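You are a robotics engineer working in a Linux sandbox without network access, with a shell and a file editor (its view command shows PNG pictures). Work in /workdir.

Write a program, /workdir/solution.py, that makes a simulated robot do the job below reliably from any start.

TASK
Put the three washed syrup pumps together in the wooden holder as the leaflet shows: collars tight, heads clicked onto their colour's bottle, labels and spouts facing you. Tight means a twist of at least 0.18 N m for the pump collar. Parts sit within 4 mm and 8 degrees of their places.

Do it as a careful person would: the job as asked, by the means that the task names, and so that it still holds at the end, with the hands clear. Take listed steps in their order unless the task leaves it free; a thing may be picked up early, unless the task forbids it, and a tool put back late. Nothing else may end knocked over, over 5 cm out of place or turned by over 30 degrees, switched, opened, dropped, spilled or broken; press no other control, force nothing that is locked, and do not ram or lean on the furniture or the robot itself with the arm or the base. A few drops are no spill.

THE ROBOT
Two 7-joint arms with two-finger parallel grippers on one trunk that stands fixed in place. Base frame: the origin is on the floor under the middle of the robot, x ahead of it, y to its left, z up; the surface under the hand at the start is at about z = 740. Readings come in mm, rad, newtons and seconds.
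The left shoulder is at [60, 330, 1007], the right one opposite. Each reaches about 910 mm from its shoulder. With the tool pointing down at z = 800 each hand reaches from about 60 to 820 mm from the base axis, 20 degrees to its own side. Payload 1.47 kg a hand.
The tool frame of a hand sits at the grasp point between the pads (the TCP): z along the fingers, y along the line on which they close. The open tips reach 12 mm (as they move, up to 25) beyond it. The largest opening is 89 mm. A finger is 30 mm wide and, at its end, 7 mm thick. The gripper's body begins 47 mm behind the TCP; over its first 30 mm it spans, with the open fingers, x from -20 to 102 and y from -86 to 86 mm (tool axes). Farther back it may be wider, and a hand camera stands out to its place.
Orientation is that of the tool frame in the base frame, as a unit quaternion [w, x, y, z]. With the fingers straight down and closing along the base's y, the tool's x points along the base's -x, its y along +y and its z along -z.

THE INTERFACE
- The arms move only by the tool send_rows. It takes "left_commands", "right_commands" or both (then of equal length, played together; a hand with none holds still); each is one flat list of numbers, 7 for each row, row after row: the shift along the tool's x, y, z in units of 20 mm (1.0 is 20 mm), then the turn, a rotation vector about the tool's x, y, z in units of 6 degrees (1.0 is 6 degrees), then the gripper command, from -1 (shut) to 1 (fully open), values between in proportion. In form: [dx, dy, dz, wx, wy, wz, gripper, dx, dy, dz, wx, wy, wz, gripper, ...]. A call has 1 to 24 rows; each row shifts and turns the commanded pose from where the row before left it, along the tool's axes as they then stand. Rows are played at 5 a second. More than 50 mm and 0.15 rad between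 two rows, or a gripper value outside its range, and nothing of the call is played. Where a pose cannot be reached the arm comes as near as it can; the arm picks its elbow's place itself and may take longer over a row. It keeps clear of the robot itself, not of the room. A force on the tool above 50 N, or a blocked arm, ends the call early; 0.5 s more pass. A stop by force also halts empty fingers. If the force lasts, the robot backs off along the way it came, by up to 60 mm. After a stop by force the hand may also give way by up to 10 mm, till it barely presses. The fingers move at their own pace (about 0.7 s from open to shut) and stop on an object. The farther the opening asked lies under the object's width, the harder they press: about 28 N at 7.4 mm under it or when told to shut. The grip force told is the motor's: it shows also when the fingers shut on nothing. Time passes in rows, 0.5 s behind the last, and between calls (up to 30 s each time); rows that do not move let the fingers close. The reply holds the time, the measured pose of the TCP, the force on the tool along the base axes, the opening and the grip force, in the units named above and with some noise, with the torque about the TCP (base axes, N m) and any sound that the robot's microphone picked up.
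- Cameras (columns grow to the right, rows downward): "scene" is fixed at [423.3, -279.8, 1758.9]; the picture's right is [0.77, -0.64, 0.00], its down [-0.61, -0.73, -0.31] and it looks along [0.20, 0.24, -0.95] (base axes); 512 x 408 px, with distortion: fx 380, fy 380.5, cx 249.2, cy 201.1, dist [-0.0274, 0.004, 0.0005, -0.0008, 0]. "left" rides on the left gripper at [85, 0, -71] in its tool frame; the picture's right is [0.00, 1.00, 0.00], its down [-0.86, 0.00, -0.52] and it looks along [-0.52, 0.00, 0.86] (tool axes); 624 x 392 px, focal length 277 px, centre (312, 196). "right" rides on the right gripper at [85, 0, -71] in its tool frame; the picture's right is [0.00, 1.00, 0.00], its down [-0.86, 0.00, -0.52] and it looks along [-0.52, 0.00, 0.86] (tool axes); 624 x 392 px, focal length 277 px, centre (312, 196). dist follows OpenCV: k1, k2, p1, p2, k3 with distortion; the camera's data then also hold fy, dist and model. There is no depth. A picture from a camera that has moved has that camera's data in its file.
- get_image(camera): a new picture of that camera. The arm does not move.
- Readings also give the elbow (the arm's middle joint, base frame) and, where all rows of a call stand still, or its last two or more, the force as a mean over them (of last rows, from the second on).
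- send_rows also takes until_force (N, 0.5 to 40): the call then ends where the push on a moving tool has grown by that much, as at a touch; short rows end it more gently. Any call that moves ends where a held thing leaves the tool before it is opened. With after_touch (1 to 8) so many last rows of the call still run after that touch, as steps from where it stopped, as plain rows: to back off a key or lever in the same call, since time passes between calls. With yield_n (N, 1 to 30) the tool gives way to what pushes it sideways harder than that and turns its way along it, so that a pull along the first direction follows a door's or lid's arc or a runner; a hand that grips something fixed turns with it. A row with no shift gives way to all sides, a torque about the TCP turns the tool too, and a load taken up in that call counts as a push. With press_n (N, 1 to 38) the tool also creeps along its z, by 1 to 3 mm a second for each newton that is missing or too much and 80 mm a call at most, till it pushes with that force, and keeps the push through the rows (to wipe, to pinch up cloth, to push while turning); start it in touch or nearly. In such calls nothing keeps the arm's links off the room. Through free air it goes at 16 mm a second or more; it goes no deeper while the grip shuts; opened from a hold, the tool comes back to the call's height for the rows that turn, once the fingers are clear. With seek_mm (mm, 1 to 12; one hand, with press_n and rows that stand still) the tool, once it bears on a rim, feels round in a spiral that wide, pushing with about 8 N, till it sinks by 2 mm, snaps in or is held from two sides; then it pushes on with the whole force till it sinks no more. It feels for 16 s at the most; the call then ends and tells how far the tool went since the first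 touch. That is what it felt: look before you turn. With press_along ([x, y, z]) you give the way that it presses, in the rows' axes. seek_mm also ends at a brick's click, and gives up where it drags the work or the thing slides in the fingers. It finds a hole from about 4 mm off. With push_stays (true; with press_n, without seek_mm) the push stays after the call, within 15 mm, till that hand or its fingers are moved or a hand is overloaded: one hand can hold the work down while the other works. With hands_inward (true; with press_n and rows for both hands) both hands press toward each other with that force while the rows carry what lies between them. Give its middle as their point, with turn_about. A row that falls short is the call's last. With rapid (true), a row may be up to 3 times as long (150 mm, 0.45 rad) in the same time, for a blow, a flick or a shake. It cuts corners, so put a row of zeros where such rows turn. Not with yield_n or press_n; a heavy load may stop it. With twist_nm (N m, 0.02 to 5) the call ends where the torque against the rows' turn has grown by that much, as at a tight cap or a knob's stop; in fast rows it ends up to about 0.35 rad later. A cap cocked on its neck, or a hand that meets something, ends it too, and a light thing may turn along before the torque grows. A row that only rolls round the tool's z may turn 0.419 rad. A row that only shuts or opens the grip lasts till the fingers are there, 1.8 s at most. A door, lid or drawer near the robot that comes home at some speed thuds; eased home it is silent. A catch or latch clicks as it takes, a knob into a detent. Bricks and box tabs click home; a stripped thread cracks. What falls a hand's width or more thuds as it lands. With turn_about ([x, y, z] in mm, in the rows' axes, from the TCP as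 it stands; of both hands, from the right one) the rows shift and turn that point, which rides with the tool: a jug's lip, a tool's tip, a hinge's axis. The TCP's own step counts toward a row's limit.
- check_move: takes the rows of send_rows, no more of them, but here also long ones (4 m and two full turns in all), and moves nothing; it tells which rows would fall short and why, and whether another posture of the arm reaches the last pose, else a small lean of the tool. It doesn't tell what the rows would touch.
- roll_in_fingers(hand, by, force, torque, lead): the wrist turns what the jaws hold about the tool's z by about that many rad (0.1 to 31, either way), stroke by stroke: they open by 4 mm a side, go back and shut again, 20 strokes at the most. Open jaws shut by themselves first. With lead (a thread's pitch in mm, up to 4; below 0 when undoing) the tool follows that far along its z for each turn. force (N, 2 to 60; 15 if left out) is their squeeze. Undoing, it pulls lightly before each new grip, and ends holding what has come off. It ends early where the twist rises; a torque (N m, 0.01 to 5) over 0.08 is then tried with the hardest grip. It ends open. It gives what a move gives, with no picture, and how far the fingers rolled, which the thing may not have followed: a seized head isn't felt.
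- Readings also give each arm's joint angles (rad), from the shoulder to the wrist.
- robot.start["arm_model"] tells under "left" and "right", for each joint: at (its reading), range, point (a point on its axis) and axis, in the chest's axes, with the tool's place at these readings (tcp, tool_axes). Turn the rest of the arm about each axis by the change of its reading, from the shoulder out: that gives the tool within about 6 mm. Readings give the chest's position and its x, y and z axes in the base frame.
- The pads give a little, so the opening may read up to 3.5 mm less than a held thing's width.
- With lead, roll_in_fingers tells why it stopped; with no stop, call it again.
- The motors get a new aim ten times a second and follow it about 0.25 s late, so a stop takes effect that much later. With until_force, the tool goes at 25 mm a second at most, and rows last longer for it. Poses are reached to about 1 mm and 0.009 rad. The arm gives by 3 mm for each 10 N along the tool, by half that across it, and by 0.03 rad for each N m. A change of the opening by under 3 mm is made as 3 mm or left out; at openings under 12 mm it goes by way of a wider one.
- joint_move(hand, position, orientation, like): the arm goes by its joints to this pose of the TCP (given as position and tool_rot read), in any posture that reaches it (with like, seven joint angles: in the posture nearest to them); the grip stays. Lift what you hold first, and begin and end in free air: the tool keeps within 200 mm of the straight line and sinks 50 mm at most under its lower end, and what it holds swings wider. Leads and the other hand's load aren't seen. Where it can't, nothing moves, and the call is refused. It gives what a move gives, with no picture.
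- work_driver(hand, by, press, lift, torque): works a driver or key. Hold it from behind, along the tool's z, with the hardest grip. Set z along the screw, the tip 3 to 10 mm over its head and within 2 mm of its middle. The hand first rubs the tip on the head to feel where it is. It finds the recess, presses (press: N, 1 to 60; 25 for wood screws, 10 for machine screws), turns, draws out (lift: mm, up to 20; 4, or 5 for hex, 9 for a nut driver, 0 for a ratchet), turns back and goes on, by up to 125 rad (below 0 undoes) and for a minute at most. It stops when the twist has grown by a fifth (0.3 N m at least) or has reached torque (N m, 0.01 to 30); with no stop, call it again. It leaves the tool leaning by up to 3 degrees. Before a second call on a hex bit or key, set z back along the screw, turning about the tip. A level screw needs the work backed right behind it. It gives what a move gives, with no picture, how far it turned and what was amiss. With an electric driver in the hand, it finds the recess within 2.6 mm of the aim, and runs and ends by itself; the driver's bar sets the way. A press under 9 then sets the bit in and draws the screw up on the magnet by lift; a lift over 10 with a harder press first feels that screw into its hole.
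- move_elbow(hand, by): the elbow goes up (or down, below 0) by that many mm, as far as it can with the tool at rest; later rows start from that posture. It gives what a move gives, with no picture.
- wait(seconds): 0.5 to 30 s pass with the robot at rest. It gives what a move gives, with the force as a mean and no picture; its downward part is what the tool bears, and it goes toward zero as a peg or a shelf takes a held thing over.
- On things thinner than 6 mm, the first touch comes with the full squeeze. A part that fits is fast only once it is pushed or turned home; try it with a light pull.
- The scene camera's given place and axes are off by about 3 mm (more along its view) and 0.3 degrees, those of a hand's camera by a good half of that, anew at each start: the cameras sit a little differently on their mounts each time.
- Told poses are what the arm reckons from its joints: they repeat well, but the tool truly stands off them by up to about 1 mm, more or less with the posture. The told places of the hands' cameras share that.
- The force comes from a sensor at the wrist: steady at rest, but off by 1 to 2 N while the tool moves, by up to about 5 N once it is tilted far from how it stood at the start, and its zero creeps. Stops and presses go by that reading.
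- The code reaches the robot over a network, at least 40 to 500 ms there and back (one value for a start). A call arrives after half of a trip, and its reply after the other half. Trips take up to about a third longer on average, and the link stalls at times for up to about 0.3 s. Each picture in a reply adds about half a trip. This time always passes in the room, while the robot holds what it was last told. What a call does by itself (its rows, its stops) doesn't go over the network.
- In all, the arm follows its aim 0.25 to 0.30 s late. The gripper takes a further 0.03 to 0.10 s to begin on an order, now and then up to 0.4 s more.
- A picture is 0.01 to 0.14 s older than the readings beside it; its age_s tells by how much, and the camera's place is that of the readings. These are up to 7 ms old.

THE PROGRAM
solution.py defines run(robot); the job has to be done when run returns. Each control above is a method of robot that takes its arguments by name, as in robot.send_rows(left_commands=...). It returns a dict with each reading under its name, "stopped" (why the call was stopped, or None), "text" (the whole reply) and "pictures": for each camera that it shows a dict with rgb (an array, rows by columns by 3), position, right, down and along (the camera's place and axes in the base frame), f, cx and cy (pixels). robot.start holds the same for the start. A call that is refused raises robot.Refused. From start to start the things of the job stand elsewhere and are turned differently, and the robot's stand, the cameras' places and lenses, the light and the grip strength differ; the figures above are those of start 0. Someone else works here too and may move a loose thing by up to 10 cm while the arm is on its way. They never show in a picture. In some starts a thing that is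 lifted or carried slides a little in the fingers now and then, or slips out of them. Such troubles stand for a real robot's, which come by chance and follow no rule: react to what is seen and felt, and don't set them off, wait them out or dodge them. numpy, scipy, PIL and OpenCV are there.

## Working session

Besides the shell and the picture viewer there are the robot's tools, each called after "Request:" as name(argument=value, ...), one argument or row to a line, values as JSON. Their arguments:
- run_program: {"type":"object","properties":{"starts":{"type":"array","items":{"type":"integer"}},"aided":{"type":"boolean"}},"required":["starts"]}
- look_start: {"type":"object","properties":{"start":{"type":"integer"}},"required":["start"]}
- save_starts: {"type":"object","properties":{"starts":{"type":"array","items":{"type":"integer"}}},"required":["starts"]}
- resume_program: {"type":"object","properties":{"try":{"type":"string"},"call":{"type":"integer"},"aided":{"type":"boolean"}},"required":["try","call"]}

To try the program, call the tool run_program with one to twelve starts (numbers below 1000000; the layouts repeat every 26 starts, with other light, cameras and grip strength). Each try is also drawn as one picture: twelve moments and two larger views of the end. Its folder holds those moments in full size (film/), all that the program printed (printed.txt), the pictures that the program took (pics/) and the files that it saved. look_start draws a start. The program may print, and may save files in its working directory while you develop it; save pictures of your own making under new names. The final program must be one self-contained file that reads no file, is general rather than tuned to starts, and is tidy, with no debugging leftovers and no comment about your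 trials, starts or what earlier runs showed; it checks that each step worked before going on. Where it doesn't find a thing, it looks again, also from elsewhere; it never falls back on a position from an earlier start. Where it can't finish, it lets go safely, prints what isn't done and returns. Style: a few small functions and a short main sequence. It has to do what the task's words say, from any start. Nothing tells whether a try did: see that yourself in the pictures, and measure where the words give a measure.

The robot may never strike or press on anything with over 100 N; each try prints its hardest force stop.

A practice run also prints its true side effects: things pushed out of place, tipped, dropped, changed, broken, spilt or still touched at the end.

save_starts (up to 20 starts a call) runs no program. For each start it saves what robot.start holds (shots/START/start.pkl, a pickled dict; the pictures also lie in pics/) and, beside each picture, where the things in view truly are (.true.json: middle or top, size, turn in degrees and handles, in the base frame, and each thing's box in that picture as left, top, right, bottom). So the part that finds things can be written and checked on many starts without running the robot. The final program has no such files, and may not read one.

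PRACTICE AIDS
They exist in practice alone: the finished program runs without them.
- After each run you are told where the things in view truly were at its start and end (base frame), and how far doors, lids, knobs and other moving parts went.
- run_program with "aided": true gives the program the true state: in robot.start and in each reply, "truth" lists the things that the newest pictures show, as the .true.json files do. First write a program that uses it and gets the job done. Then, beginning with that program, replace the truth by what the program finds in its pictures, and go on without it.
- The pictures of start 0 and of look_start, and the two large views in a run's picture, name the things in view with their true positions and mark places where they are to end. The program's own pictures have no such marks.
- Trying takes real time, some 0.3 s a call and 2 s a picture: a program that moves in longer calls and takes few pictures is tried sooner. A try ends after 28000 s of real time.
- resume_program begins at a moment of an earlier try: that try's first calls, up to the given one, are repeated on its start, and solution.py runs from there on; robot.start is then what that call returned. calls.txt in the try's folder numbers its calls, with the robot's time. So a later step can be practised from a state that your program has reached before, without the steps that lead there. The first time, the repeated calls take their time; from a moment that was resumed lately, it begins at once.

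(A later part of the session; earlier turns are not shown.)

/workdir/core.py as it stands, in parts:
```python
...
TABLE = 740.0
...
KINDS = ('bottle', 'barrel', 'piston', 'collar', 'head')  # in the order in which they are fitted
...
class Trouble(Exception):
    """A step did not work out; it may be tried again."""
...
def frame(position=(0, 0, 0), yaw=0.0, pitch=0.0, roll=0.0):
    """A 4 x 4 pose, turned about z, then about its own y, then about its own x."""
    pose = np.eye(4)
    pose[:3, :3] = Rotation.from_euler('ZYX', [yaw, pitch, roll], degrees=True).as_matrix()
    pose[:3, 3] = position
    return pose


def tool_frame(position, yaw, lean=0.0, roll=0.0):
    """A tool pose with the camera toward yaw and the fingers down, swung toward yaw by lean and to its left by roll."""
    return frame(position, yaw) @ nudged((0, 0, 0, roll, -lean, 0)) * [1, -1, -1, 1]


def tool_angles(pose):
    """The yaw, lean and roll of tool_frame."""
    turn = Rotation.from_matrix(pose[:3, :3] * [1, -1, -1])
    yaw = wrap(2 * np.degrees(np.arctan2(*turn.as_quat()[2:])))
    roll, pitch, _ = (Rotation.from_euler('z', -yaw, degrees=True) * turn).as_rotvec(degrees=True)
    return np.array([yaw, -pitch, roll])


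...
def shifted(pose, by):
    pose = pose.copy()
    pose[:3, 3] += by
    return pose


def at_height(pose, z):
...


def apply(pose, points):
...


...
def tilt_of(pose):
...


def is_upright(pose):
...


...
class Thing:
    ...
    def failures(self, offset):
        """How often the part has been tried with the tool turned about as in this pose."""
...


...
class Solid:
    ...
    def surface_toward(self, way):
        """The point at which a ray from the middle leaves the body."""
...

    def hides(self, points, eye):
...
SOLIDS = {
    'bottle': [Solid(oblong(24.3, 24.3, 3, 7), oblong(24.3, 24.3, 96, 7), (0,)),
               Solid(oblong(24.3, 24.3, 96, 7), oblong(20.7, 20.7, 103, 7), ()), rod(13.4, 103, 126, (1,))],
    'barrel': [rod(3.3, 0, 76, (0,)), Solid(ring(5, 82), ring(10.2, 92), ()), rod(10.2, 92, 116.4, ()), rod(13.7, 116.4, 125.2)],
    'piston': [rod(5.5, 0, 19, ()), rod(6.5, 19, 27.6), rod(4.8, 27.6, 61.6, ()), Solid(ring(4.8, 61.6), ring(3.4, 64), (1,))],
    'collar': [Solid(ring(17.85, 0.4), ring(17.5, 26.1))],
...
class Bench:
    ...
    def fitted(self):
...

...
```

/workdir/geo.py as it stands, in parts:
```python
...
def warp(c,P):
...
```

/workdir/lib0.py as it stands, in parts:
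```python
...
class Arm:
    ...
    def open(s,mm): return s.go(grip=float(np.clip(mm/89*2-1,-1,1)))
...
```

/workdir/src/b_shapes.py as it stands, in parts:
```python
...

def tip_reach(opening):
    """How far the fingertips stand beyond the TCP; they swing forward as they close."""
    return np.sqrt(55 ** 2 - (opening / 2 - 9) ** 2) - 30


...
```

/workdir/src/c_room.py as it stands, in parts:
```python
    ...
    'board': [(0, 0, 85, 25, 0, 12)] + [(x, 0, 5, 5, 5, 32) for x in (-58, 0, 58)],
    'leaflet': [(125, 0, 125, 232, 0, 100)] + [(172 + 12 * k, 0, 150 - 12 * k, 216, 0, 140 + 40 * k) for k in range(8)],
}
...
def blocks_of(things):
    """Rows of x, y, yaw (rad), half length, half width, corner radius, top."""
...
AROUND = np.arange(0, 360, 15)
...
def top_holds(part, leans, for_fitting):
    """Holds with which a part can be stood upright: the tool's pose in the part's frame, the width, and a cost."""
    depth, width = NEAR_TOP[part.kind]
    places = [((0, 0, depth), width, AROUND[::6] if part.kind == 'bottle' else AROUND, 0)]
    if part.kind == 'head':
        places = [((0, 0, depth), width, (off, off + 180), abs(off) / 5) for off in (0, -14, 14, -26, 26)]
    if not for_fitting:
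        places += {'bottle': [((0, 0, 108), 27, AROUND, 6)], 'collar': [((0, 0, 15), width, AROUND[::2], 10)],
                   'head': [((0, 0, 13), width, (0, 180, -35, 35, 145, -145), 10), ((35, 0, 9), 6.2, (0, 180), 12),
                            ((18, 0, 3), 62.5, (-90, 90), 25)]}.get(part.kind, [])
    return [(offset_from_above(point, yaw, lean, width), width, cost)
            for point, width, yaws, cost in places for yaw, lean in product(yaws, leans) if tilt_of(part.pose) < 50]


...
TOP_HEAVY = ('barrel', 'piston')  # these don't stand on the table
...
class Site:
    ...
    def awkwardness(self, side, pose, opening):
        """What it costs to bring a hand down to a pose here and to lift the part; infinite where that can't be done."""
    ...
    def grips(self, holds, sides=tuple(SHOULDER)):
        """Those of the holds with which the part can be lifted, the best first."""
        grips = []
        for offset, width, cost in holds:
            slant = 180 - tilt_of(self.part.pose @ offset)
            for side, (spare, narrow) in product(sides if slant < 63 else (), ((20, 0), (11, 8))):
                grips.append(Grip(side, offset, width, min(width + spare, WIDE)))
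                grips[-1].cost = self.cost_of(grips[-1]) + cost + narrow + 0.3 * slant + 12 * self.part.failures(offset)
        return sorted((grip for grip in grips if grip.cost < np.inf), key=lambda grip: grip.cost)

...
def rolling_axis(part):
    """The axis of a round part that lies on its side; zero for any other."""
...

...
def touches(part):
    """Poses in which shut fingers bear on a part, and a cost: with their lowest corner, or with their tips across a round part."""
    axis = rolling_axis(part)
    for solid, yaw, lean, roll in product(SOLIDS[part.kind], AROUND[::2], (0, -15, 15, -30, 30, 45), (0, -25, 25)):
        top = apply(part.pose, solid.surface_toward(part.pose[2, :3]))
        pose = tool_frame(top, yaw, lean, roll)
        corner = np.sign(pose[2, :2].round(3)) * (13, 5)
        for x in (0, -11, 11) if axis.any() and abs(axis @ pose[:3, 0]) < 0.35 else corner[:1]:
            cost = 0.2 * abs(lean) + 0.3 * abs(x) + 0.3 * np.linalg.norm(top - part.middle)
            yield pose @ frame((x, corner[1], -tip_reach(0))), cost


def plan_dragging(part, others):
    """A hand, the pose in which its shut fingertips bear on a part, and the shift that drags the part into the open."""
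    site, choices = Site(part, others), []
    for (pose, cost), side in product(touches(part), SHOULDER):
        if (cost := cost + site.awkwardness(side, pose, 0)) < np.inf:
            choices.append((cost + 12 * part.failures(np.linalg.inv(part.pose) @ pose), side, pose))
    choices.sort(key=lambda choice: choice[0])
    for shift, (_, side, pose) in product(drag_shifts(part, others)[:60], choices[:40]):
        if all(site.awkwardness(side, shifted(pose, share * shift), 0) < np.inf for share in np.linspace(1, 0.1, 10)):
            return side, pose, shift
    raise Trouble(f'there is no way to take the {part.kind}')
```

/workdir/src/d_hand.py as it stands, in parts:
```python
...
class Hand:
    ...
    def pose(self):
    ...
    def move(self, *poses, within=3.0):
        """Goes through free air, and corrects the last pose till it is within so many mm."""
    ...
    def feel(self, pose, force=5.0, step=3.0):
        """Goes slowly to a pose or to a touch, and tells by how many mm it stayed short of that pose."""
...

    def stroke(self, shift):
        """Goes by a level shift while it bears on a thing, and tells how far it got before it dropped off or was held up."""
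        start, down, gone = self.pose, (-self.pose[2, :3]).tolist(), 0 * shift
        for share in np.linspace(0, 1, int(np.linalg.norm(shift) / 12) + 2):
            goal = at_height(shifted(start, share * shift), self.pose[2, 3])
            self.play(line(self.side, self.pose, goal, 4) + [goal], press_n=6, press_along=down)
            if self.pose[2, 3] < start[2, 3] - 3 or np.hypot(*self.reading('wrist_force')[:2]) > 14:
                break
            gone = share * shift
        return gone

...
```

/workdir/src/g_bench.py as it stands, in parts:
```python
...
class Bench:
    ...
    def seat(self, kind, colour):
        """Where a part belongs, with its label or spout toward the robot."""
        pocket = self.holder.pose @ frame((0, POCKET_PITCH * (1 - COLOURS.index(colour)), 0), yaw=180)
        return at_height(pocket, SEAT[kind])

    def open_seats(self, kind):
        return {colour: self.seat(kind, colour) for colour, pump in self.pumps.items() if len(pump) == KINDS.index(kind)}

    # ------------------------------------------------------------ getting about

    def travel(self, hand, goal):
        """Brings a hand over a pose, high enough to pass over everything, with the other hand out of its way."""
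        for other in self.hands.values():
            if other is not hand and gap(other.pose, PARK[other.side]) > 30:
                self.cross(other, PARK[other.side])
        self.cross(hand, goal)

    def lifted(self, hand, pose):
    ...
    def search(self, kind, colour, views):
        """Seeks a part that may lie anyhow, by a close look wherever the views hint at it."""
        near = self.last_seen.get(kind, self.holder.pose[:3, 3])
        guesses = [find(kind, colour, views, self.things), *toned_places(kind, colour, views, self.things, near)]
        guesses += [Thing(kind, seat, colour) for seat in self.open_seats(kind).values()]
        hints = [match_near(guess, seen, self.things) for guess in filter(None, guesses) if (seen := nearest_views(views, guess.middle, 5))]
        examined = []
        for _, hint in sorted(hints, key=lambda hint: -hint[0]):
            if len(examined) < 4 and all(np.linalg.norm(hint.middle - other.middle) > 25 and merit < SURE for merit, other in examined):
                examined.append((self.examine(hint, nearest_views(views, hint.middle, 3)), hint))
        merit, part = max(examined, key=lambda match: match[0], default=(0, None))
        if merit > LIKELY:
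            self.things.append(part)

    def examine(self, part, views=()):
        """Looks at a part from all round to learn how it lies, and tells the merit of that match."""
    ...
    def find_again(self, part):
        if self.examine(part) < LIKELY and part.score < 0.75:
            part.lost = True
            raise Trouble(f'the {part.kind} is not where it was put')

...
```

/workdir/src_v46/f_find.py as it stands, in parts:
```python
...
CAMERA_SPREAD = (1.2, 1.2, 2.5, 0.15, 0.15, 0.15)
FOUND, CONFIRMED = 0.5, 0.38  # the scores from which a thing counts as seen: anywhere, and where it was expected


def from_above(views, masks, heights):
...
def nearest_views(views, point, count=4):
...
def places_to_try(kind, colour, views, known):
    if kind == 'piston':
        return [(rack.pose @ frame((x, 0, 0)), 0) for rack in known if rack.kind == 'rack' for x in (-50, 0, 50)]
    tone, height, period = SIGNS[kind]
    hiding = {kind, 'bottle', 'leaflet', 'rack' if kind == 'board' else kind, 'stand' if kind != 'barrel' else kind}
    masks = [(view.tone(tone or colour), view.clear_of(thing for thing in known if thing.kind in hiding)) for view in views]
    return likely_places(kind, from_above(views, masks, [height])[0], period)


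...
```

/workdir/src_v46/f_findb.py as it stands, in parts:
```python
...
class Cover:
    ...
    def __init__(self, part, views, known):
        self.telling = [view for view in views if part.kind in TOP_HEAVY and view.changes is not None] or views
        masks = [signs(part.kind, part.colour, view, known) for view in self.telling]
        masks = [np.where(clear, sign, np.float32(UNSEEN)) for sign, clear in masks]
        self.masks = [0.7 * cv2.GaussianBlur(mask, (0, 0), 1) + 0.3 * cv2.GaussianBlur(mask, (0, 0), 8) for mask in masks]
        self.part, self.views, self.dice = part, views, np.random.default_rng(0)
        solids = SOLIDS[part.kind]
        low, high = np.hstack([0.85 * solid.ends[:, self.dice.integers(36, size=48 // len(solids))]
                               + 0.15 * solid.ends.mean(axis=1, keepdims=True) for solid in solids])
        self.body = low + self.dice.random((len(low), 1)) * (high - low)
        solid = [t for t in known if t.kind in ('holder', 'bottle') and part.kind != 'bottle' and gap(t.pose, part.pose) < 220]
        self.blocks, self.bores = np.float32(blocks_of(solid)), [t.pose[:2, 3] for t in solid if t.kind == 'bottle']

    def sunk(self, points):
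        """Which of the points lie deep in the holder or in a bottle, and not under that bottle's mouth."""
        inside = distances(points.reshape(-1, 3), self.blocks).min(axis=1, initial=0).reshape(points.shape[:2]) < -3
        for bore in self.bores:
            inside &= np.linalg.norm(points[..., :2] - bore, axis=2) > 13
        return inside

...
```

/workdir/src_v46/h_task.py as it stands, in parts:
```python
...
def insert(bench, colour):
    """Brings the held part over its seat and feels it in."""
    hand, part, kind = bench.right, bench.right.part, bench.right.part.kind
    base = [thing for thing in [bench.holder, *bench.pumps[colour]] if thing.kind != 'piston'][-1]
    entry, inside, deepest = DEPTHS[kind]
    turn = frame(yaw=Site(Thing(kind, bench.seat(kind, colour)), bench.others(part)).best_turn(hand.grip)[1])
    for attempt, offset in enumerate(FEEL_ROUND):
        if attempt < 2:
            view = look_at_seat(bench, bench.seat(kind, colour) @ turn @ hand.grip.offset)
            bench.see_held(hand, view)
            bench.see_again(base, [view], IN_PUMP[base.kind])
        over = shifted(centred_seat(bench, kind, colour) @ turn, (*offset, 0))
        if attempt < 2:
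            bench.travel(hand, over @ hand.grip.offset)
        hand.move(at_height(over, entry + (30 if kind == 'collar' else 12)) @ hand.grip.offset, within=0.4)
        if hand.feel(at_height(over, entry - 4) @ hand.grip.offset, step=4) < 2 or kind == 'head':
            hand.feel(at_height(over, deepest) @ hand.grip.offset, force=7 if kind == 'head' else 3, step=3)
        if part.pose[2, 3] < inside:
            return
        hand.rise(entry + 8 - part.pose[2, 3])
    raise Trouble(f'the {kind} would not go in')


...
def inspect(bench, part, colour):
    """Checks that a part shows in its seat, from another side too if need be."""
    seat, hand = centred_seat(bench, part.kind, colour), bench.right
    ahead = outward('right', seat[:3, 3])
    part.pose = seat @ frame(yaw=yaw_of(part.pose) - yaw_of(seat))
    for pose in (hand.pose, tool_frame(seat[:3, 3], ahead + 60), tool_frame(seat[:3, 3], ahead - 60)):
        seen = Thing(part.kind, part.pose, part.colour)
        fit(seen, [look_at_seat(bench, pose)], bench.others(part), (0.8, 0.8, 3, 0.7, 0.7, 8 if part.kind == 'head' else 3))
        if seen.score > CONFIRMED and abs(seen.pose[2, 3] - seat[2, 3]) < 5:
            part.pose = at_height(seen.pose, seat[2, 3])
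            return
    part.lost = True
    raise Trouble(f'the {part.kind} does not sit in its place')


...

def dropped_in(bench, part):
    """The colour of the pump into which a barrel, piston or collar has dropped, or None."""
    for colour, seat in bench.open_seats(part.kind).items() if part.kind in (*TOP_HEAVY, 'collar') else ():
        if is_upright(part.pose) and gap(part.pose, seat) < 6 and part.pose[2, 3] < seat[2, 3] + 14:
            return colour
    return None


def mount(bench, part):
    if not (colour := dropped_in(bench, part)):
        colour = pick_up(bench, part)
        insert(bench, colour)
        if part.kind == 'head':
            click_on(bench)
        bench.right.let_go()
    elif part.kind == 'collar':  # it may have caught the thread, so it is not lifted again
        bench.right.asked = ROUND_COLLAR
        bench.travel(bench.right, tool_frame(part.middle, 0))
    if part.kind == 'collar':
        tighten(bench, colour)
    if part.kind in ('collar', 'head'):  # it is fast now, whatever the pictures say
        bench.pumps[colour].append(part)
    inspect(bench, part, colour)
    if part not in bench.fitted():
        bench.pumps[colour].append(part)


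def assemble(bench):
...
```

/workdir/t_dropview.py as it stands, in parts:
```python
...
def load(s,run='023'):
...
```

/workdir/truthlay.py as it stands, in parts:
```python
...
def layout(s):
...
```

```bash
cd /workdir && python - <<'E'
def sub(f,a,b):
    s=open(f).read();assert s.count(a)==1,(f,a,s.count(a));open(f,'w').write(s.replace(a,b))
sub('src/c_room.py',"[(125, 0, 125, 232, 0, 100)]","[(121, 0, 129, 233, 0, 101)]")
sub('src/h_task.py','''        if seen.score > CONFIRMED and abs(''','''        if seen.score > (0.62 if part.kind == 'barrel' else CONFIRMED) and abs(''')
sub('src/h_task.py','''    """Checks that a part shows in its seat, from another side too if need be."""''','''    """Checks that a part shows in its seat, from another side too if need be. A bare neck looks much like a barrel."""''')
sub('src/h_task.py','''def dropped_in(bench, part):
    """The colour of the pump into which a barrel, piston or collar has dropped, or None."""
    for colour, seat in bench.open_seats(part.kind).items() if part.kind in (*TOP_HEAVY, 'collar') else ():
        if is_upright(part.pose) and gap(part.pose, seat) < 6 and part.pose[2, 3] < seat[2, 3] + 14:
            return colour
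    return None


''','')
sub('src/h_task.py','dropped_in(bench, part)','bench.dropped_in(part)')
sub('src/g_bench.py','''    # ------------------------------------------------------------ getting about
''','''    def dropped_in(self, part):
        """The colour of the pump into which a barrel, piston or collar has dropped, or None."""
        for colour, seat in self.open_seats(part.kind).items() if part.kind in (*TOP_HEAVY, 'collar') else ():
            if is_upright(part.pose) and gap(part.pose, seat) < 6 and part.pose[2, 3] < seat[2, 3] + 14:
                return colour
        return None

    # ------------------------------------------------------------ getting about
''')
sub('src/g_bench.py','''                examined.append((self.examine(hint, nearest_views(views, hint.middle, 3)), hint))
''','''                merit = self.examine(hint, nearest_views(views, hint.middle, 3))
                examined.append((1 if hint.score > CLEAR and self.dropped_in(hint) else merit, hint))
''')
sub('src/g_bench.py','part.score < 0.75','part.score < CLEAR')
sub('src/f_find.py','''FOUND, CONFIRMED = 0.5, 0.38  # the scores from which a thing counts as seen: anywhere, and where it was expected
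''','''FOUND, CONFIRMED = 0.5, 0.38  # the scores from which a thing counts as seen: anywhere, and where it was expected
CLEAR = 0.72  # the score that leaves no doubt, even of a part that is half hidden
''')
sub('src/f_findb.py','''        solid = [t for t in known if t.kind in ('holder', 'bottle') and part.kind != 'bottle' and gap(t.pose, part.pose) < 220]
        self.blocks, self.bores = np.float32(blocks_of(solid)), [t.pose[:2, 3] for t in solid if t.kind == 'bottle']
''','''        solid = [t for t in known if t.kind in BORES and part.kind != 'bottle' and gap(t.pose, part.pose) < 220]
        self.blocks, self.bores = np.float32(blocks_of(solid)), [apply(t.pose, (x, 0, 0))[:2] for t in solid for x in BORES[t.kind]]
''')
sub('src/f_findb.py',"""lie deep in the holder or in a bottle, and not under that bottle's mouth.""","""lie deep in a solid thing, and not in one of its holes.""")
sub('src/b_shapes.py','''

def tip_reach''','''BORES = {'holder': (), 'bottle': (0,), 'rack': (-50, 0, 50)}  # where solid things have upright holes, along their x


def tip_reach''')
sub('src/f_find.py','for x in (-50, 0, 50)]',"for x in BORES['rack']]")
sub('src/d_hand.py','''    def stroke(self''','''    def descend(self, pose, within=3.0):
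        """Goes down among the things, ready to stop at a touch."""
        self.move(at_height(pose, self.pose[2, 3]))
        if self.feel(pose, force=8, step=10) > 4:
            raise Trouble(f'the {self.side} hand met something on its way down')
        self.move(pose, within=within)

    def stroke(self''')
E
grep -n 'hand.move\|right.move' src/g_bench.py src/h_task.py
```

```text
src/g_bench.py:76:            hand.move(*self.way(hand, end))
src/g_bench.py:82:        hand.move(*self.way(hand, end))
src/g_bench.py:227:            hand.move(shifted(part.pose @ grip.offset, above))
src/g_bench.py:231:        hand.move(shifted(part.pose @ grip.offset, above), within=0.6)
src/g_bench.py:242:                hand.move(shifted(hand.pose, by * np.sign(y[0]) * stand.pose[:3, 1]))
src/g_bench.py:248:        hand.move(at_height(pose @ hand.grip.offset, hand.pose[2, 3]), within=0.6)
src/g_bench.py:266:        hand.move(at_height(part.pose @ offset, hand.pose[2, 3]), within=0.6)
src/g_bench.py:282:            right.move(part.pose @ grip.offset @ frame(-45 * UP), within=0.6)
src/g_bench.py:295:                hand.move(hand.pose @ frame(-90 * UP))
src/h_task.py:47:        hand.move(at_height(over, entry + (30 if kind == 'collar' else 12)) @ hand.grip.offset, within=0.4)
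src/h_task.py:59:    hand.move(tool_frame((*axis, TABLE + 152), tool_angles(hand.pose)[0]), within=0.4)
src/h_task.py:125:            hand.move(head.pose @ grip.offset, within=0.4)
```

```bash
cd /workdir && python - <<'E'
def sub(f,a,b):
    s=open(f).read();assert s.count(a)==1,(f,a,s.count(a));open(f,'w').write(s.replace(a,b))
sub('src/d_hand.py','''    def descend(self, pose, within=3.0):
        """Goes down among the things, ready to stop at a touch."""
        self.move(at_height(pose, self.pose[2, 3]))
        if self.feel(pose, force=8, step=10) > 4:
            raise Trouble(f'the {self.side} hand met something on its way down')
        self.move(pose, within=within)
''','''    def descend(self, pose):
        """Goes down among the things, ready to stop at a touch."""
        if self.pose[2, 3] > pose[2, 3] + 5 and self.feel(pose, force=8, step=10) > 4:
            raise Trouble(f'the {self.side} hand met something on its way down')
''')
sub('src/g_bench.py','''            hand.move(shifted(part.pose @ grip.offset, above))
''','''            hand.descend(shifted(part.pose @ grip.offset, above))
''')
sub('src/h_task.py','''        if attempt < 2:
            bench.travel(hand, over @ hand.grip.offset)
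        hand.move(at_height(over, entry + (30 if kind == 'collar' else 12)) @ hand.grip.offset, within=0.4)
''','''        ready = at_height(over, entry + (30 if kind == 'collar' else 12)) @ hand.grip.offset
        if attempt < 2:
            bench.travel(hand, ready)
            hand.descend(ready)
        hand.move(ready, within=0.4)
''')
sub('src/h_task.py','''    hand.move(tool_frame((*axis, TABLE + 152), tool_angles(hand.pose)[0]), within=0.4)
''','''    ready = tool_frame((*axis, TABLE + 152), tool_angles(hand.pose)[0])
    hand.descend(ready)
    hand.move(ready, within=0.4)
''')
E
./build.sh; export OMP_NUM_THREADS=1 OPENBLAS_NUM_THREADS=1; cat t_search.py | head -30; (timeout 500 python t_plan.py 0 26 > v/p0.txt 2>&1 &) ; timeout 500 python t_plan.py 1 26 > v/p1.txt 2>&1; sleep 20; cat v/p0.txt v/p1.txt | sort -n | cut -c1-150 | grep -vE '^[0-9]+ ok [0-9]+ [0-9]+s *$' ; cat v/p0.txt v/p1.txt | wc -l
```

```text
"""t_search.py RUN N: replays the hints of a search."""
from show import *
import time
np.set_printoptions(precision=0,suppress=True)
d=rundir(sys.argv[1]);kind,colour,things,last,rows,earlier=pickle.load(open(f'{d}/search{sys.argv[2]}.pkl','rb'));V=views_of(d,rows);t0=time.time()
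for v,e,(_,g) in zip(V,views_of(d,[e[0] for e in earlier]),earlier): v.compare(e,g)
near=last.get(kind,things[0].pose[:3,3]);out=[]
for g in toned_places(kind,colour,V,things,near):
    if seen:=nearest_views(V,g.middle,5):
        m,t=match_near(g,seen,things);print(g.middle,'->',t.middle,f'merit {m:.2f} edge {t.score:.2f} tilt {tilt_of(t.pose):.0f}');out.append((m,t,seen))
print(time.time()-t0)
m,t,seen=max(out,key=lambda o:o[0])
montage.montage([overlay(v,t,things) or Image.new('RGB',(300,300)) for v in seen[:4]],'/workdir/v/a.png',4)
2 ok 4 20s heag:l c41 l60 w26 r10
6 ok 7 17s col :l c32 l30 w36 r6
8 ok 9 21s DRAG head
22 ok 8 39s HO heay:l c0 l0 w18 r68
23 ok 6 39s heag:l c42 l-0 w26 r4 | DRAG head
25 ok 2 26s boty:l c33 l60 w27 r22
26
```

```bash
cd /workdir && cat > t_tmp.py <<'E'
import json,numpy as np,glob
from PIL import Image
np.set_printoptions(precision=1,suppress=True,linewidth=200)
c=json.load(open('runs/058_start502/pics/894_left.json'));im=np.array(Image.open('runs/058_start502/pics/894_left.png').convert('RGB')).astype(float)
def hit(u,v,z):
    r=np.array(c['along'])+np.array(c['right'])*(u+.5-c['cx'])/c['f']+np.array(c['down'])*(v+.5-c['cy'])/c['f'];p=np.array(c['position']);return p+r*(z-p[2])/r[2]
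col=im[255:320,270:284].mean(1);g=np.linalg.norm(np.gradient(col,axis=0),axis=1)
for k in range(1,len(g)-1):
    if g[k]>g[k-1] and g[k]>=g[k+1] and g[k]>4: print(255+k,g[k].round(),col[k-2],col[k+2],[hit(277,255+k,z)[0].round(1) for z in (826,838,840)])
import truthlay
H=json.load(open('holders.json'));print(str(H)[:200])
for s in range(0,26,2):
    for f in glob.glob(f'shots/{s}/pics/*scene.true.json'):
        T=json.load(open(f));T=T if isinstance(T,list) else T.get('things',T)
        l=[t for t in T if 'leaflet' in str(t.get('name'))];h=[t for t in truthlay.layout(s) if t.kind=='holder'][0]
        if l: print(s,np.array(l[0]['middle'])-h.pose[:3,3],end=' ')
E
python t_tmp.py
```

```text
264 33.0 [15.9 15.1 13.2] [67.  52.3 30.6] [np.float64(802.3), np.float64(776.3), np.float64(772.0)]
286 17.0 [83.9 65.6 40.8] [113.9  90.6  61.9] [np.float64(831.2), np.float64(799.3), np.float64(794.0)]
290 6.0 [113.9  90.6  61.9] [102.3  79.   52.4] [np.float64(837.6), np.float64(804.3), np.float64(798.8)]
292 5.0 [108.5  85.3  56.1] [98.4 74.7 49.5] [np.float64(840.9), np.float64(806.9), np.float64(801.3)]
305 31.0 [92.8 74.4 50.8] [42.7 41.  38.3] [np.float64(865.4), np.float64(826.4), np.float64(819.9)]
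308 4.0 [46.1 41.5 36. ] [46.4 45.4 43.6] [np.float64(871.9), np.float64(831.5), np.float64(824.8)]
311 36.0 [46.9 45.5 44.1] [27.6 25.3 21.9] [np.float64(878.7), np.float64(837.0), np.float64(830.0)]
314 110.0 [5.1 3.6 1.6] [143.5 142.3 140.7] [np.float64(886.0), np.float64(842.7), np.float64(835.5)]
{'0': [550, -100], '1': [550, -150], '2': [550, -200], '3': [550, -200], '4': [600, -50], '5': [550, -200], '6': [600, -50], '7': [550, -100], '8': [550, -50], '9': [550, -150], '10': [600, -200], '11
```

```bash
cd /workdir && sed -i 's/\[(121, 0, 129, 233, 0, 101)\]/[(122.5, 0, 127.5, 232, 0, 100)]/' src/c_room.py && ./build.sh; export OMP_NUM_THREADS=1 OPENBLAS_NUM_THREADS=1; (python t_plan.py 8 9 &); python t_plan.py 23 24; sleep 3; cp sol_dev.py solution.py; echo '[]' > inject.json
```

```text
23 ok 6 33s heag:l c42 l-0 w26 r4 | DRAG head
8 ok 9 34s DRAG head
```

```bash
cd /workdir && python - <<'E'
def sub(f,a,b):
    s=open(f).read();assert s.count(a)==1,(f,a,s.count(a));open(f,'w').write(s.replace(a,b))
sub('src/c_room.py','''    axis = rolling_axis(part)
    for solid, yaw, lean, roll in product(SOLIDS[part.kind], AROUND[::2], (0, -15, 15, -30, 30, 45), (0, -25, 25)):
        top = apply(part.pose, solid.surface_toward(part.pose[2, :3]))
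        pose = tool_frame(top, yaw, lean, roll)
''','''    axis, solids, up = rolling_axis(part), SOLIDS[part.kind], part.pose[2, :3]
    tops = [solid.surface_toward(up) for solid in solids]
    tops = [apply(part.pose, top) for top in tops if not any(solid.hides(top[None], top + 200 * up)[0] for solid in solids)]
    for top, yaw, lean, roll in product(tops, AROUND[::2], (0, -15, 15, -30, 30, 45), (0, -25, 25)):
        pose = tool_frame(top, yaw, lean, roll)
''')
E
./build.sh; export OMP_NUM_THREADS=1 OPENBLAS_NUM_THREADS=1; python t_drag.py real; python - <<'E'
from core import *
for k in KINDS: print(k,[len(list(touches(Thing(k,frame(roll=r)))))//216 for r in (0,90,180)])
E
```

```text
040_start13/state892.pkl piston [ 505. -211.  746.] [  1. -10.  -0.] left [ 487. -202.  774.] [-180.  -15.    0.] [-22. 184.   0.] grips then 20 1.5s
040_start14/state730.pkl piston [501. -73. 746.] [ 0. 10. -0.] left [484. -95. 773.] [-180.  -15.    0.] [-5. 19.  0.] grips then 0 1.6s
040_start17/state859.pkl barrel [ 713. -260.  750.] [ 9. -4.  1.] right [ 694. -245.  774.] [ 60. -15.   0.] [-14.  32.   0.] grips then 12 0.6s
040_start18/state407.pkl barrel [ 581. -263.  750.] NONE 43
040_start23/state729.pkl piston [ 567. -103.  777.] NONE 143
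414 collar [865. 207. 754.] [ 0.  0. 10.] left [861. 217. 792.] [-30.  45. -25.] [-150.   40.    0.] grips then 338 0.1s
real 6 cases 4 planned 3 then grip
bottle [1, 3, 1]
barrel [1, 5, 1]
piston [1, 5, 1]
collar [1, 1, 1]
head [3, 4, 3]
```

Request:
run_program(
  starts=[528,517,505,506,507,508],
)

```text
start 528: the program ran to its end; ended at 1641 s after 722 calls; force stops 0; side effects: none; picture: runs/059_start528/film.png
truly, at the start (base frame, mm): vanilla pump bottle middle [775.0, 11.0, 803.0], turned 180.0 degrees; pump barrel middle [699.0, -157.0, 816.0], turned -88.0 degrees; pump piston middle [437.0, -234.0, 776.0], turned -69.0 degrees; cherry pump bottle middle [625.0, 400.0, 803.0], turned 34.0 degrees; pump barrel middle [700.0, -207.0, 816.0], turned -88.0 degrees; pump piston middle [455.0, -281.0, 776.0], turned -69.0 degrees; mint pump bottle middle [653.0, 90.0, 803.0], turned -166.0 degrees; pump barrel middle [702.0, -257.0, 816.0], turned -88.0 degrees; pump piston middle [473.0, -328.0, 776.0], turned -69.0 degrees; pump collar middle [618.0, -116.0, 753.0], turned 110.0 degrees; yellow pump head middle [679.0, 2.0, 752.0], turned -169.0 degrees; pump collar middle [654.0, 186.0, 753.0], turned 139.0 degrees; red pump head middle [648.0, 324.0, 752.0], turned 107.0 degrees; pump collar middle [663.0, 267.0, 753.0], turned -177.0 degrees; green pump head middle [782.0, 137.0, 752.0], turned 179.0 degrees; piston holder middle [455.0, -281.0, 752.0], turned -69.0 degrees
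truly, at the end (base frame, mm): vanilla pump bottle middle [551.0, 41.0, 807.0], turned -90.0 degrees; pump piston middle [551.0, -139.0, 881.0], turned -70.0 degrees; cherry pump bottle middle [550.0, -49.0, 807.0], turned -90.0 degrees; mint pump bottle middle [551.0, -140.0, 807.0], turned -90.0 degrees; pump collar middle [550.0, -49.0, 868.0], turned -144.0 degrees; yellow pump head middle [532.0, 40.0, 913.0], turned -90.0 degrees; pump collar middle [551.0, 41.0, 868.0], turned 94.0 degrees; red pump head middle [533.0, -49.0, 915.0], turned -90.0 degrees; pump collar middle [551.0, -140.0, 868.0], turned 136.0 degrees; green pump head middle [532.0, -140.0, 913.0], turned -88.0 degrees; piston holder middle [455.0, -281.0, 752.0], turned -69.0 degrees
Setback: the head is not where it was.

start 517: the program ran to its end; ended at 512 s after 239 calls; force stops 0; side effects: none; picture: runs/059_start517/film.png
truly, at the start (base frame, mm): vanilla pump bottle middle [764.0, 136.0, 803.0], turned 39.0 degrees; pump barrel middle [711.0, -245.0, 816.0], turned -74.0 degrees; pump piston middle [559.0, -462.0, 776.0], turned -79.0 degrees; cherry pump bottle middle [664.0, 151.0, 803.0], turned -63.0 degrees; pump barrel middle [725.0, -293.0, 816.0], turned -74.0 degrees; pump piston middle [569.0, -511.0, 776.0], turned -79.0 degrees; mint pump bottle middle [758.0, 264.0, 803.0], turned 10.0 degrees; pump barrel middle [738.0, -341.0, 816.0], turned -74.0 degrees; pump piston middle [578.0, -560.0, 776.0], turned -79.0 degrees; pump collar middle [664.0, -19.0, 753.0], turned 167.0 degrees; yellow pump head middle [826.0, -109.0, 752.0], turned -169.0 degrees; pump collar middle [369.0, -117.0, 753.0], turned 74.0 degrees; red pump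 head middle [741.0, 38.0, 752.0], turned -153.0 degrees; pump collar middle [740.0, -148.0, 753.0], turned 123.0 degrees; green pump head middle [533.0, -151.0, 752.0], turned 16.0 degrees; peg board middle [580.0, 80.0, 756.0], turned -90.0 degrees
truly, at the end (base frame, mm): vanilla pump bottle middle [764.0, 136.0, 803.0], turned 39.0 degrees; pump barrel middle [711.0, -245.0, 816.0], turned -74.0 degrees; pump piston middle [559.0, -462.0, 776.0], turned -79.0 degrees; cherry pump bottle middle [664.0, 151.0, 803.0], turned -63.0 degrees; pump barrel middle [725.0, -293.0, 816.0], turned -74.0 degrees; pump piston middle [569.0, -511.0, 776.0], turned -79.0 degrees; mint pump bottle middle [758.0, 264.0, 803.0], turned 10.0 degrees; pump barrel middle [738.0, -341.0, 816.0], turned -74.0 degrees; pump piston middle [578.0, -560.0, 776.0], turned -79.0 degrees; pump collar middle [664.0, -19.0, 753.0], turned 167.0 degrees; yellow pump head middle [826.0, -109.0, 752.0], turned -169.0 degrees; pump collar middle [369.0, -117.0, 753.0], turned 74.0 degrees; red pump head middle [741.0, 38.0, 752.0], turned -153.0 degrees; pump collar middle [740.0, -148.0, 753.0], turned 123.0 degrees; green pump head middle [533.0, -151.0, 752.0], turned 16.0 degrees; piston holder middle [569.0, -511.0, 752.0], turned -79.0 degrees
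Setback: the right hand met something on its way down.
Setback: the right hand met something on its way down.
Setback: the right hand met something on its way down.
Setback: the right hand met something on its way down.
Setback: the right hand met something on its way down.
Setback: the right hand met something on its way down.
Setback: the right hand met something on its way down.
Not done: the yellow pump lacks its bottle, barrel, piston, collar, head.
Not done: the red pump lacks its bottle, barrel, piston, collar, head.
Not done: the green pump lacks its bottle, barrel, piston, collar, head.

start 505: the program ran to its end; ended at 1220 s after 536 calls; force stops 0; side effects: none; picture: runs/059_start505/film.png
truly, at the start (base frame, mm): vanilla pump bottle middle [729.0, -222.0, 803.0], turned 98.0 degrees; pump barrel middle [726.0, -312.0, 816.0], turned -83.0 degrees; pump piston middle [581.0, -466.0, 776.0], turned -118.0 degrees; cherry pump bottle middle [664.0, -66.0, 803.0], turned 122.0 degrees; pump barrel middle [732.0, -361.0, 816.0], turned -83.0 degrees; pump piston middle [558.0, -510.0, 776.0], turned -118.0 degrees; mint pump bottle middle [815.0, -142.0, 803.0], turned 133.0 degrees; pump barrel middle [738.0, -411.0, 816.0], turned -83.0 degrees; pump piston middle [534.0, -554.0, 776.0], turned -118.0 degrees; pump collar middle [721.0, 38.0, 753.0], turned -106.0 degrees; yellow pump head middle [476.0, -180.0, 752.0], turned 2.0 degrees; pump collar middle [690.0, 128.0, 753.0], turned 107.0 degrees; red pump head middle [523.0, -55.0, 764.0], turned 21.0 degrees; pump collar middle [831.0, 54.0, 753.0], turned -16.0 degrees; green pump head middle [719.0, -158.0, 752.0], turned 81.0 degrees; drying stand middle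 [732.0, -361.0, 805.0], turned -83.0 degrees
truly, at the end (base frame, mm): vanilla pump bottle middle [600.0, -159.0, 807.0], turned -90.0 degrees; pump barrel middle [601.0, -339.0, 816.0], turned -80.0 degrees; cherry pump bottle middle [601.0, -250.0, 807.0], turned -90.0 degrees; pump piston middle [601.0, -249.0, 881.0], turned -118.0 degrees; mint pump bottle middle [601.0, -339.0, 807.0], turned -90.0 degrees; pump piston middle [601.0, -339.0, 881.0], turned -100.0 degrees; pump collar middle [601.0, -250.0, 868.0], turned -174.0 degrees; yellow pump head middle [582.0, -159.0, 913.0], turned -89.0 degrees; pump collar middle [600.0, -159.0, 868.0], turned 39.0 degrees; red pump head middle [582.0, -249.0, 913.0], turned -90.0 degrees; pump collar middle [601.0, -339.0, 868.0], turned -45.0 degrees; green pump head middle [583.0, -339.0, 912.0], turned -90.0 degrees; piston holder middle [558.0, -510.0, 752.0], turned -118.0 degrees

start 506: the program ran to its end; ended at 1362 s after 583 calls; force stops 0; side effects: none; picture: runs/059_start506/film.png
truly, at the start (base frame, mm): vanilla pump bottle middle [741.0, -100.0, 803.0], turned 69.0 degrees; pump barrel middle [682.0, -303.0, 816.0], turned -79.0 degrees; pump piston middle [476.0, -384.0, 776.0], turned -57.0 degrees; cherry pump bottle middle [654.0, -211.0, 803.0], turned -53.0 degrees; pump barrel middle [692.0, -353.0, 816.0], turned -79.0 degrees; pump piston middle [503.0, -426.0, 776.0], turned -57.0 degrees; mint pump bottle middle [614.0, 21.0, 803.0], turned 20.0 degrees; pump barrel middle [702.0, -402.0, 816.0], turned -79.0 degrees; pump piston middle [530.0, -468.0, 776.0], turned -57.0 degrees; pump collar middle [735.0, -10.0, 753.0], turned 98.0 degrees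; yellow pump head middle [448.0, -47.0, 752.0], turned -57.0 degrees; pump collar middle [733.0, 60.0, 753.0], turned -48.0 degrees; red pump head middle [685.0, 247.0, 752.0], turned -87.0 degrees; pump collar middle [611.0, 100.0, 753.0], turned -119.0 degrees; green pump head middle [778.0, 197.0, 752.0], turned -91.0 degrees; peg board middle [530.0, 80.0, 756.0], turned -90.0 degrees
truly, at the end (base frame, mm): vanilla pump bottle middle [550.0, -110.0, 807.0], turned -89.0 degrees; cherry pump bottle middle [550.0, -200.0, 807.0], turned -89.0 degrees; pump piston middle [550.0, -109.0, 881.0], turned -27.0 degrees; mint pump bottle middle [551.0, -289.0, 807.0], turned -90.0 degrees; pump collar middle [550.0, -200.0, 868.0], turned 52.0 degrees; yellow pump head middle [532.0, -110.0, 913.0], turned -89.0 degrees; pump collar middle [551.0, -289.0, 868.0], turned -133.0 degrees; red pump head middle [532.0, -200.0, 913.0], turned -88.0 degrees; pump collar middle [550.0, -110.0, 868.0], turned 172.0 degrees; green pump head middle [533.0, -290.0, 914.0], turned -88.0 degrees; piston holder middle [503.0, -426.0, 752.0], turned -57.0 degrees

start 507: the program ran to its end; ended at 1338 s after 558 calls; force stops 0; side effects: none; picture: runs/059_start507/film.png
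truly, at the start (base frame, mm): vanilla pump bottle middle [512.0, 232.0, 803.0], turned -55.0 degrees; pump barrel middle [707.0, -301.0, 816.0], turned -77.0 degrees; pump piston middle [552.0, -442.0, 776.0], turned -63.0 degrees; cherry pump bottle middle [705.0, -51.0, 803.0], turned 54.0 degrees; pump barrel middle [719.0, -350.0, 816.0], turned -77.0 degrees; pump piston middle [575.0, -487.0, 776.0], turned -63.0 degrees; mint pump bottle middle [388.0, -145.0, 803.0], turned -161.0 degrees; pump barrel middle [730.0, -399.0, 816.0], turned -77.0 degrees; pump piston middle [597.0, -531.0, 776.0], turned -63.0 degrees; pump collar middle [629.0, -194.0, 753.0], turned 156.0 degrees; yellow pump head middle [685.0, 116.0, 752.0], turned 167.0 degrees; pump collar middle [620.0, -25.0, 753.0], turned -58.0 degrees; red pump head middle [632.0, 229.0, 752.0], turned 42.0 degrees; pump collar middle [422.0, 107.0, 753.0], turned -77.0 degrees; green pump head middle [805.0, 145.0, 752.0], turned 138.0 degrees; peg board middle [530.0, 80.0, 756.0], turned -90.0 degrees
truly, at the end (base frame, mm): vanilla pump bottle middle [551.0, -109.0, 807.0], turned -90.0 degrees; cherry pump bottle middle [550.0, -199.0, 807.0], turned -90.0 degrees; pump piston middle [550.0, -109.0, 881.0], turned -22.0 degrees; mint pump bottle middle [550.0, -289.0, 807.0], turned -90.0 degrees; pump piston middle [550.0, -199.0, 881.0], turned -38.0 degrees; pump collar middle [550.0, -289.0, 868.0], turned 111.0 degrees; yellow pump head middle [533.0, -109.0, 915.0], turned -91.0 degrees; pump collar middle [551.0, -109.0, 868.0], turned -56.0 degrees; red pump head middle [532.0, -199.0, 914.0], turned -90.0 degrees; pump collar middle [550.0, -199.0, 868.0], turned -122.0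 degrees; green pump head middle [532.0, -289.0, 913.0], turned -91.0 degrees; piston holder middle [575.0, -487.0, 752.0], turned -63.0 degrees

start 508: the program ran to its end; ended at 1302 s after 574 calls; force stops 0; side effects: none; picture: runs/059_start508/film.png
truly, at the start (base frame, mm): vanilla pump bottle middle [619.0, -40.0, 803.0], turned -12.0 degrees; pump barrel middle [687.0, -228.0, 816.0], turned -93.0 degrees; pump piston middle [479.0, -306.0, 776.0], turned -119.0 degrees; cherry pump bottle middle [728.0, 320.0, 803.0], turned -136.0 degrees; pump barrel middle [684.0, -278.0, 816.0], turned -93.0 degrees; pump piston middle [455.0, -349.0, 776.0], turned -119.0 degrees; mint pump bottle middle [416.0, -136.0, 803.0], turned 45.0 degrees; pump barrel middle [681.0, -328.0, 816.0], turned -93.0 degrees; pump piston middle [430.0, -393.0, 776.0], turned -119.0 degrees; pump collar middle [709.0, -46.0, 753.0], turned -153.0 degrees; yellow pump head middle [464.0, -52.0, 752.0], turned 104.0 degrees; pump collar middle [545.0, 192.0, 753.0], turned -127.0 degrees; red pump head middle [439.0, 173.0, 764.0], turned 49.0 degrees; pump collar middle [733.0, 18.0, 753.0], turned -19.0 degrees; green pump head middle [797.0, 214.0, 752.0], turned 165.0 degrees; peg board middle [434.0, 217.0, 756.0], turned -114.0 degrees
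truly, at the end (base frame, mm): vanilla pump bottle middle [551.0, -9.0, 807.0], turned -90.0 degrees; cherry pump bottle middle [551.0, -99.0, 807.0], turned -90.0 degrees; pump piston middle [551.0, -99.0, 881.0], turned -104.0 degrees; mint pump bottle middle [549.0, -191.0, 807.0], turned -90.0 degrees; pump collar middle [551.0, -99.0, 868.0], turned 162.0 degrees; yellow pump head middle [533.0, -10.0, 914.0], turned -88.0 degrees; pump collar middle [551.0, -9.0, 868.0], turned -175.0 degrees; red pump head middle [533.0, -99.0, 913.0], turned -89.0 degrees; pump collar middle [549.0, -191.0, 868.0], turned -66.0 degrees; green pump head middle [531.0, -191.0, 913.0], turned -90.0 degrees; piston holder middle [455.0, -349.0, 752.0], turned -119.0 degrees
```

```bash
cd /workdir && grep -vE 'survey [a-z]+ 0|  find|wound|posture' runs/059_start517/log.txt | sed -n 4,40p | cut -c1-170; grep -E 's\] (drag|take head|hand_over)|examine#|TROUBLE|press.*F|Error' runs/059_start528/log.txt | awk '/drag/{f=1} f' | head -20 | cut -c1-150
```

```text
[35 66s] relay head:yellow@[ 829.6 -127.2  740.5] [ 600.7 -109.8  901. ]
[35 66s] take head:yellow@[ 829.6 -127.2  740.5] grip(right,w62.5,o82.5,c73)
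[38 87s]   fit#3 take head 0.87 top [ 828.8 -126.3  765.5] d [-0.4  0.7  1. ] r [ 0.8  0.1 -0.2] tilt 0.8 yaw 100
[39 93s]    ! touch 
[39 93s]   feel [ 821.8 -109.4  802.9] err [-0.1 -0.7 32.2] F [-2.4  0.8 -1.3] op 82.9 [10. 51. -1.]
[39 93s] TROUBLE the right hand met something on its way down
[39 93s] survey
[69 145s] relay head:yellow@[ 829.8 -127.   740.1] [ 600.7 -109.8  901. ]
[69 145s] take head:yellow@[ 829.8 -127.   740.1] grip(right,w62.5,o82.5,c85)
[71 154s]   fit#21 take head 0.93 top [ 829.  -126.9  764.7] d [-0.4 -0.1  0.6] r [ 0.3 -0.5  0.3] tilt 1.7 yaw 101
[72 160s]    ! touch 
[72 160s]   feel [ 821.7 -109.8  802.3] err [ 0.6 -0.2 36.3] F [-0.9 -0.2  2.3] op 83.2 [11. 51. -1.]
[72 160s] TROUBLE the right hand met something on its way down
[72 160s] survey
[102 214s] relay head:yellow@[ 829.9 -127.   740.4] [ 600.7 -109.8  901. ]
[102 214s] take head:yellow@[ 829.9 -127.   740.4] grip(right,w62.5,o82.5,c97)
[104 222s]   fit#39 take head 0.93 top [ 828.8 -126.6  765.3] d [-0.5  0.2  0.9] r [ 0.6 -0.2  0.2] tilt 1.7 yaw 100
[105 228s]    ! touch 
[105 228s]   feel [ 821.6 -109.5  802.8] err [ 0.6  0.8 32.6] F [-3.2  0.1 -0.4] op 83.2 [10. 52. -0.]
[105 228s] TROUBLE the right hand met something on its way down
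[105 228s] survey
[135 283s] relay head:yellow@[ 829.9 -126.8  740.1] [ 600.7 -109.8  901. ]
[135 283s] take head:yellow@[ 829.9 -126.8  740.1] grip(right,w62.5,o82.5,c109)
[137 293s]   fit#57 take head 0.90 top [ 828.8 -126.4  765. ] d [-0.4  0.4  0.9] r [ 0.8 -0.  -0. ] tilt 1.6 yaw 100
[138 299s]    ! touch 
[138 299s]   feel [ 821.7 -109.7  802.8] err [ 0.3  0.3 32.6] F [-1.   1.5 -0.5] op 82.9 [10. 52. -0.]
[138 299s] TROUBLE the right hand met something on its way down
[138 299s] survey
[168 351s] relay head:yellow@[ 829.7 -126.8  740.5] [ 600.7 -109.8  901. ]
[168 351s] take head:yellow@[ 829.7 -126.8  740.5] grip(right,w62.5,o82.5,c121)
[170 362s]   fit#75 take head 0.87 top [ 828.8 -126.6  765.5] d [-0.1  0.3  1. ] r [ 0.6  0.2 -0.2] tilt 1.9 yaw 100
[171 367s]    ! touch 
[171 367s]   feel [ 821.8 -109.9  803.3] err [ 1.  -0.3 34.6] F [-1.3  1.4  0.6] op 82.9 [10. 52. -0.]
[171 367s] TROUBLE the right hand met something on its way down
[171 367s] survey
[201 418s] relay head:yellow@[ 829.9 -127.   740.3] [ 600.7 -109.8  901. ]
[201 418s] take head:yellow@[ 829.9 -127.   740.3] grip(right,w62.5,o82.5,c133)
[558 1225s] drag head:green@[781.2 118.9 740.4]
[567 1251s]   press [774.2 117.  788.4] F [-5.6  1.3  5.3]
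[568 1252s]   press [762.4 117.6 788.2] F [-0.9  0.9  5.3]
[569 1254s]   press [747.7 116.8 783.4] F [-0.4  0.1  0.6]
[575 1276s]   examine#190 head guess [768.3 118.5 752.5] -> [766.7 126.5 753.1] merit 0.81 edge 0.84 tilt 91 views 2
[575 1276s] drag head:green@[778.5 124.5 753.2]
[583 1300s]   press [755.4 126.9 791.2] F [-1.3  0.1  5.1]
[584 1302s]   press [744.7 125.6 791.5] F [-0.9  0.7  5.8]
[585 1303s]   press [731.9 121.1 788.8] F [-1.7  0.4  4. ]
[586 1305s]   press [720.9 119.8 782.9] F [-0.2  0.3  0.8]
[592 1325s]   examine#268 head guess [743.5 121.3 753.1] -> [748.1 126.3 752.1] merit 0.44 edge 0.45 tilt 71 views 2
[592 1325s] take head:green@[748.4 137.6 748.2] grip(left,w17.5,o28.5,c29)
[596 1341s] TROUBLE the head is not where it was
[632 1428s]   examine#477 head guess [746.4 124.4 751.4] -> [746.6 124.4 751.5] merit 0.66 edge 0.71 tilt 179 views 5
[632 1428s] take head:green@[746.7 124.5 763.9] grip(left,w17.5,o37.5,c10)
[640 1458s] hand_over
[673 1546s]   examine#554 head guess [404.6 -76.4 752. ] -> [403.6 -76.3 751.6] merit 0.83 edge 0.86 tilt 1 views 4
[673 1546s] take head:green@[403.6 -76.3 740. ] grip(right,w26,o46,c2)
[690 1585s]   press [ 551.4 -140.5  936.6] F [0.4 0.2 8.3]
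[691 1586s]   press [ 552.  -140.1  935.8] F [ 0.4  0.3 10.2]
```

```bash
cd /workdir && python - <<'E'
def sub(f,a,b):
    s=open(f).read();assert s.count(a)==1,(f,a,s.count(a));open(f,'w').write(s.replace(a,b))
sub('src/c_room.py','[(122.5, 0, 127.5, 232, 0, 100)]','[(121.5, 0, 128.5, 233, 0, 100)]')
sub('src/c_room.py','''                            ((18, 0, 3), 62.5, (-90, 90), 25)]}''','''                            ((18, -6, 3), 62.5, (90,), 25), ((18, 6, 3), 62.5, (-90,), 25)]}''')
sub('src/c_room.py','''        """Those of the holds with which the part can be lifted, the best first."""
''','''        """Those of the holds with which the part can be lifted, the best first. None is tried more than twice."""
''')
sub('src/c_room.py','''            slant = 180 - tilt_of(self.part.pose @ offset)
            for side, (spare, narrow) in product(sides if slant < 63 else (), ((20, 0), (11, 8))):
''','''            slant, failures = 180 - tilt_of(self.part.pose @ offset), self.part.failures(offset)
            for side, (spare, narrow) in product(sides if slant < 63 and failures < 2 else (), ((20, 0), (11, 8))):
''')
sub('src/c_room.py','0.3 * slant + 12 * self.part.failures(offset)','0.3 * slant + 12 * failures')
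sub('src/c_room.py','''        if all(site.awkwardness(side, shifted(pose, share * shift), 0) < np.inf for share in np.linspace(1, 0.1, 10)):
''','''        if is_upright(part.pose):  # pressed behind its middle, it slides rather than tips
            pose = shifted(pose, -7 * shift / np.linalg.norm(shift))
        if all(site.awkwardness(side, shifted(pose, share * shift), 0) < np.inf for share in np.linspace(1, 0, 11)):
''')
sub('src/h_task.py','''    if part not in bench.fitted():
        bench.pumps[colour].append(part)
''','''    if part not in bench.fitted():
        bench.pumps[colour].append(part)
    part.tried.clear()
''')
E
./build.sh; export OMP_NUM_THREADS=1 OPENBLAS_NUM_THREADS=1; (python t_plan.py 8 9 &); python t_plan.py 23 24; sleep 3; python t_drag.py real | tail -2; grep -n -A12 '^def plan_relay' src/c_room.py
```

```text
23 ok 7 23s heay:r c74 l50 w62 r4 | heag:l c42 l-0 w26 r4
8 ok 9 24s heag:l c66 l50 w62 r6
414 collar [865. 207. 754.] [ 0.  0. 10.] left [870. 211. 793.] [  0.  30. -25.] [-150.   40.    0.] grips then 338 0.1s
real 6 cases 4 planned 3 then grip
285:def plan_relay(part, seat, others, later):
286-    """A grip for a part, if there is one, and the pose in which to set it down; None where it is to be handed over."""
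287-    site = Site(part, others)
288-    for grip in site.carrying_grips()[:40:4] if part.kind not in TOP_HEAVY else []:
289-        cost, pose = plan_standing(part, grip, seat, others, later)
290-        if cost < HANDY:
291-            return grip, pose
292-    if not is_upright(part.pose):
293-        handing, shifting = site.hand_over_grips(), site.shifting_grips()
294-        if handing and handing[0].cost < shifting[0].cost + 20:
295-            return handing[0], None
296-        for grip in shifting[:20:4]:
297-            if (pose := plan_laying(part, grip, others)) is not None:
```

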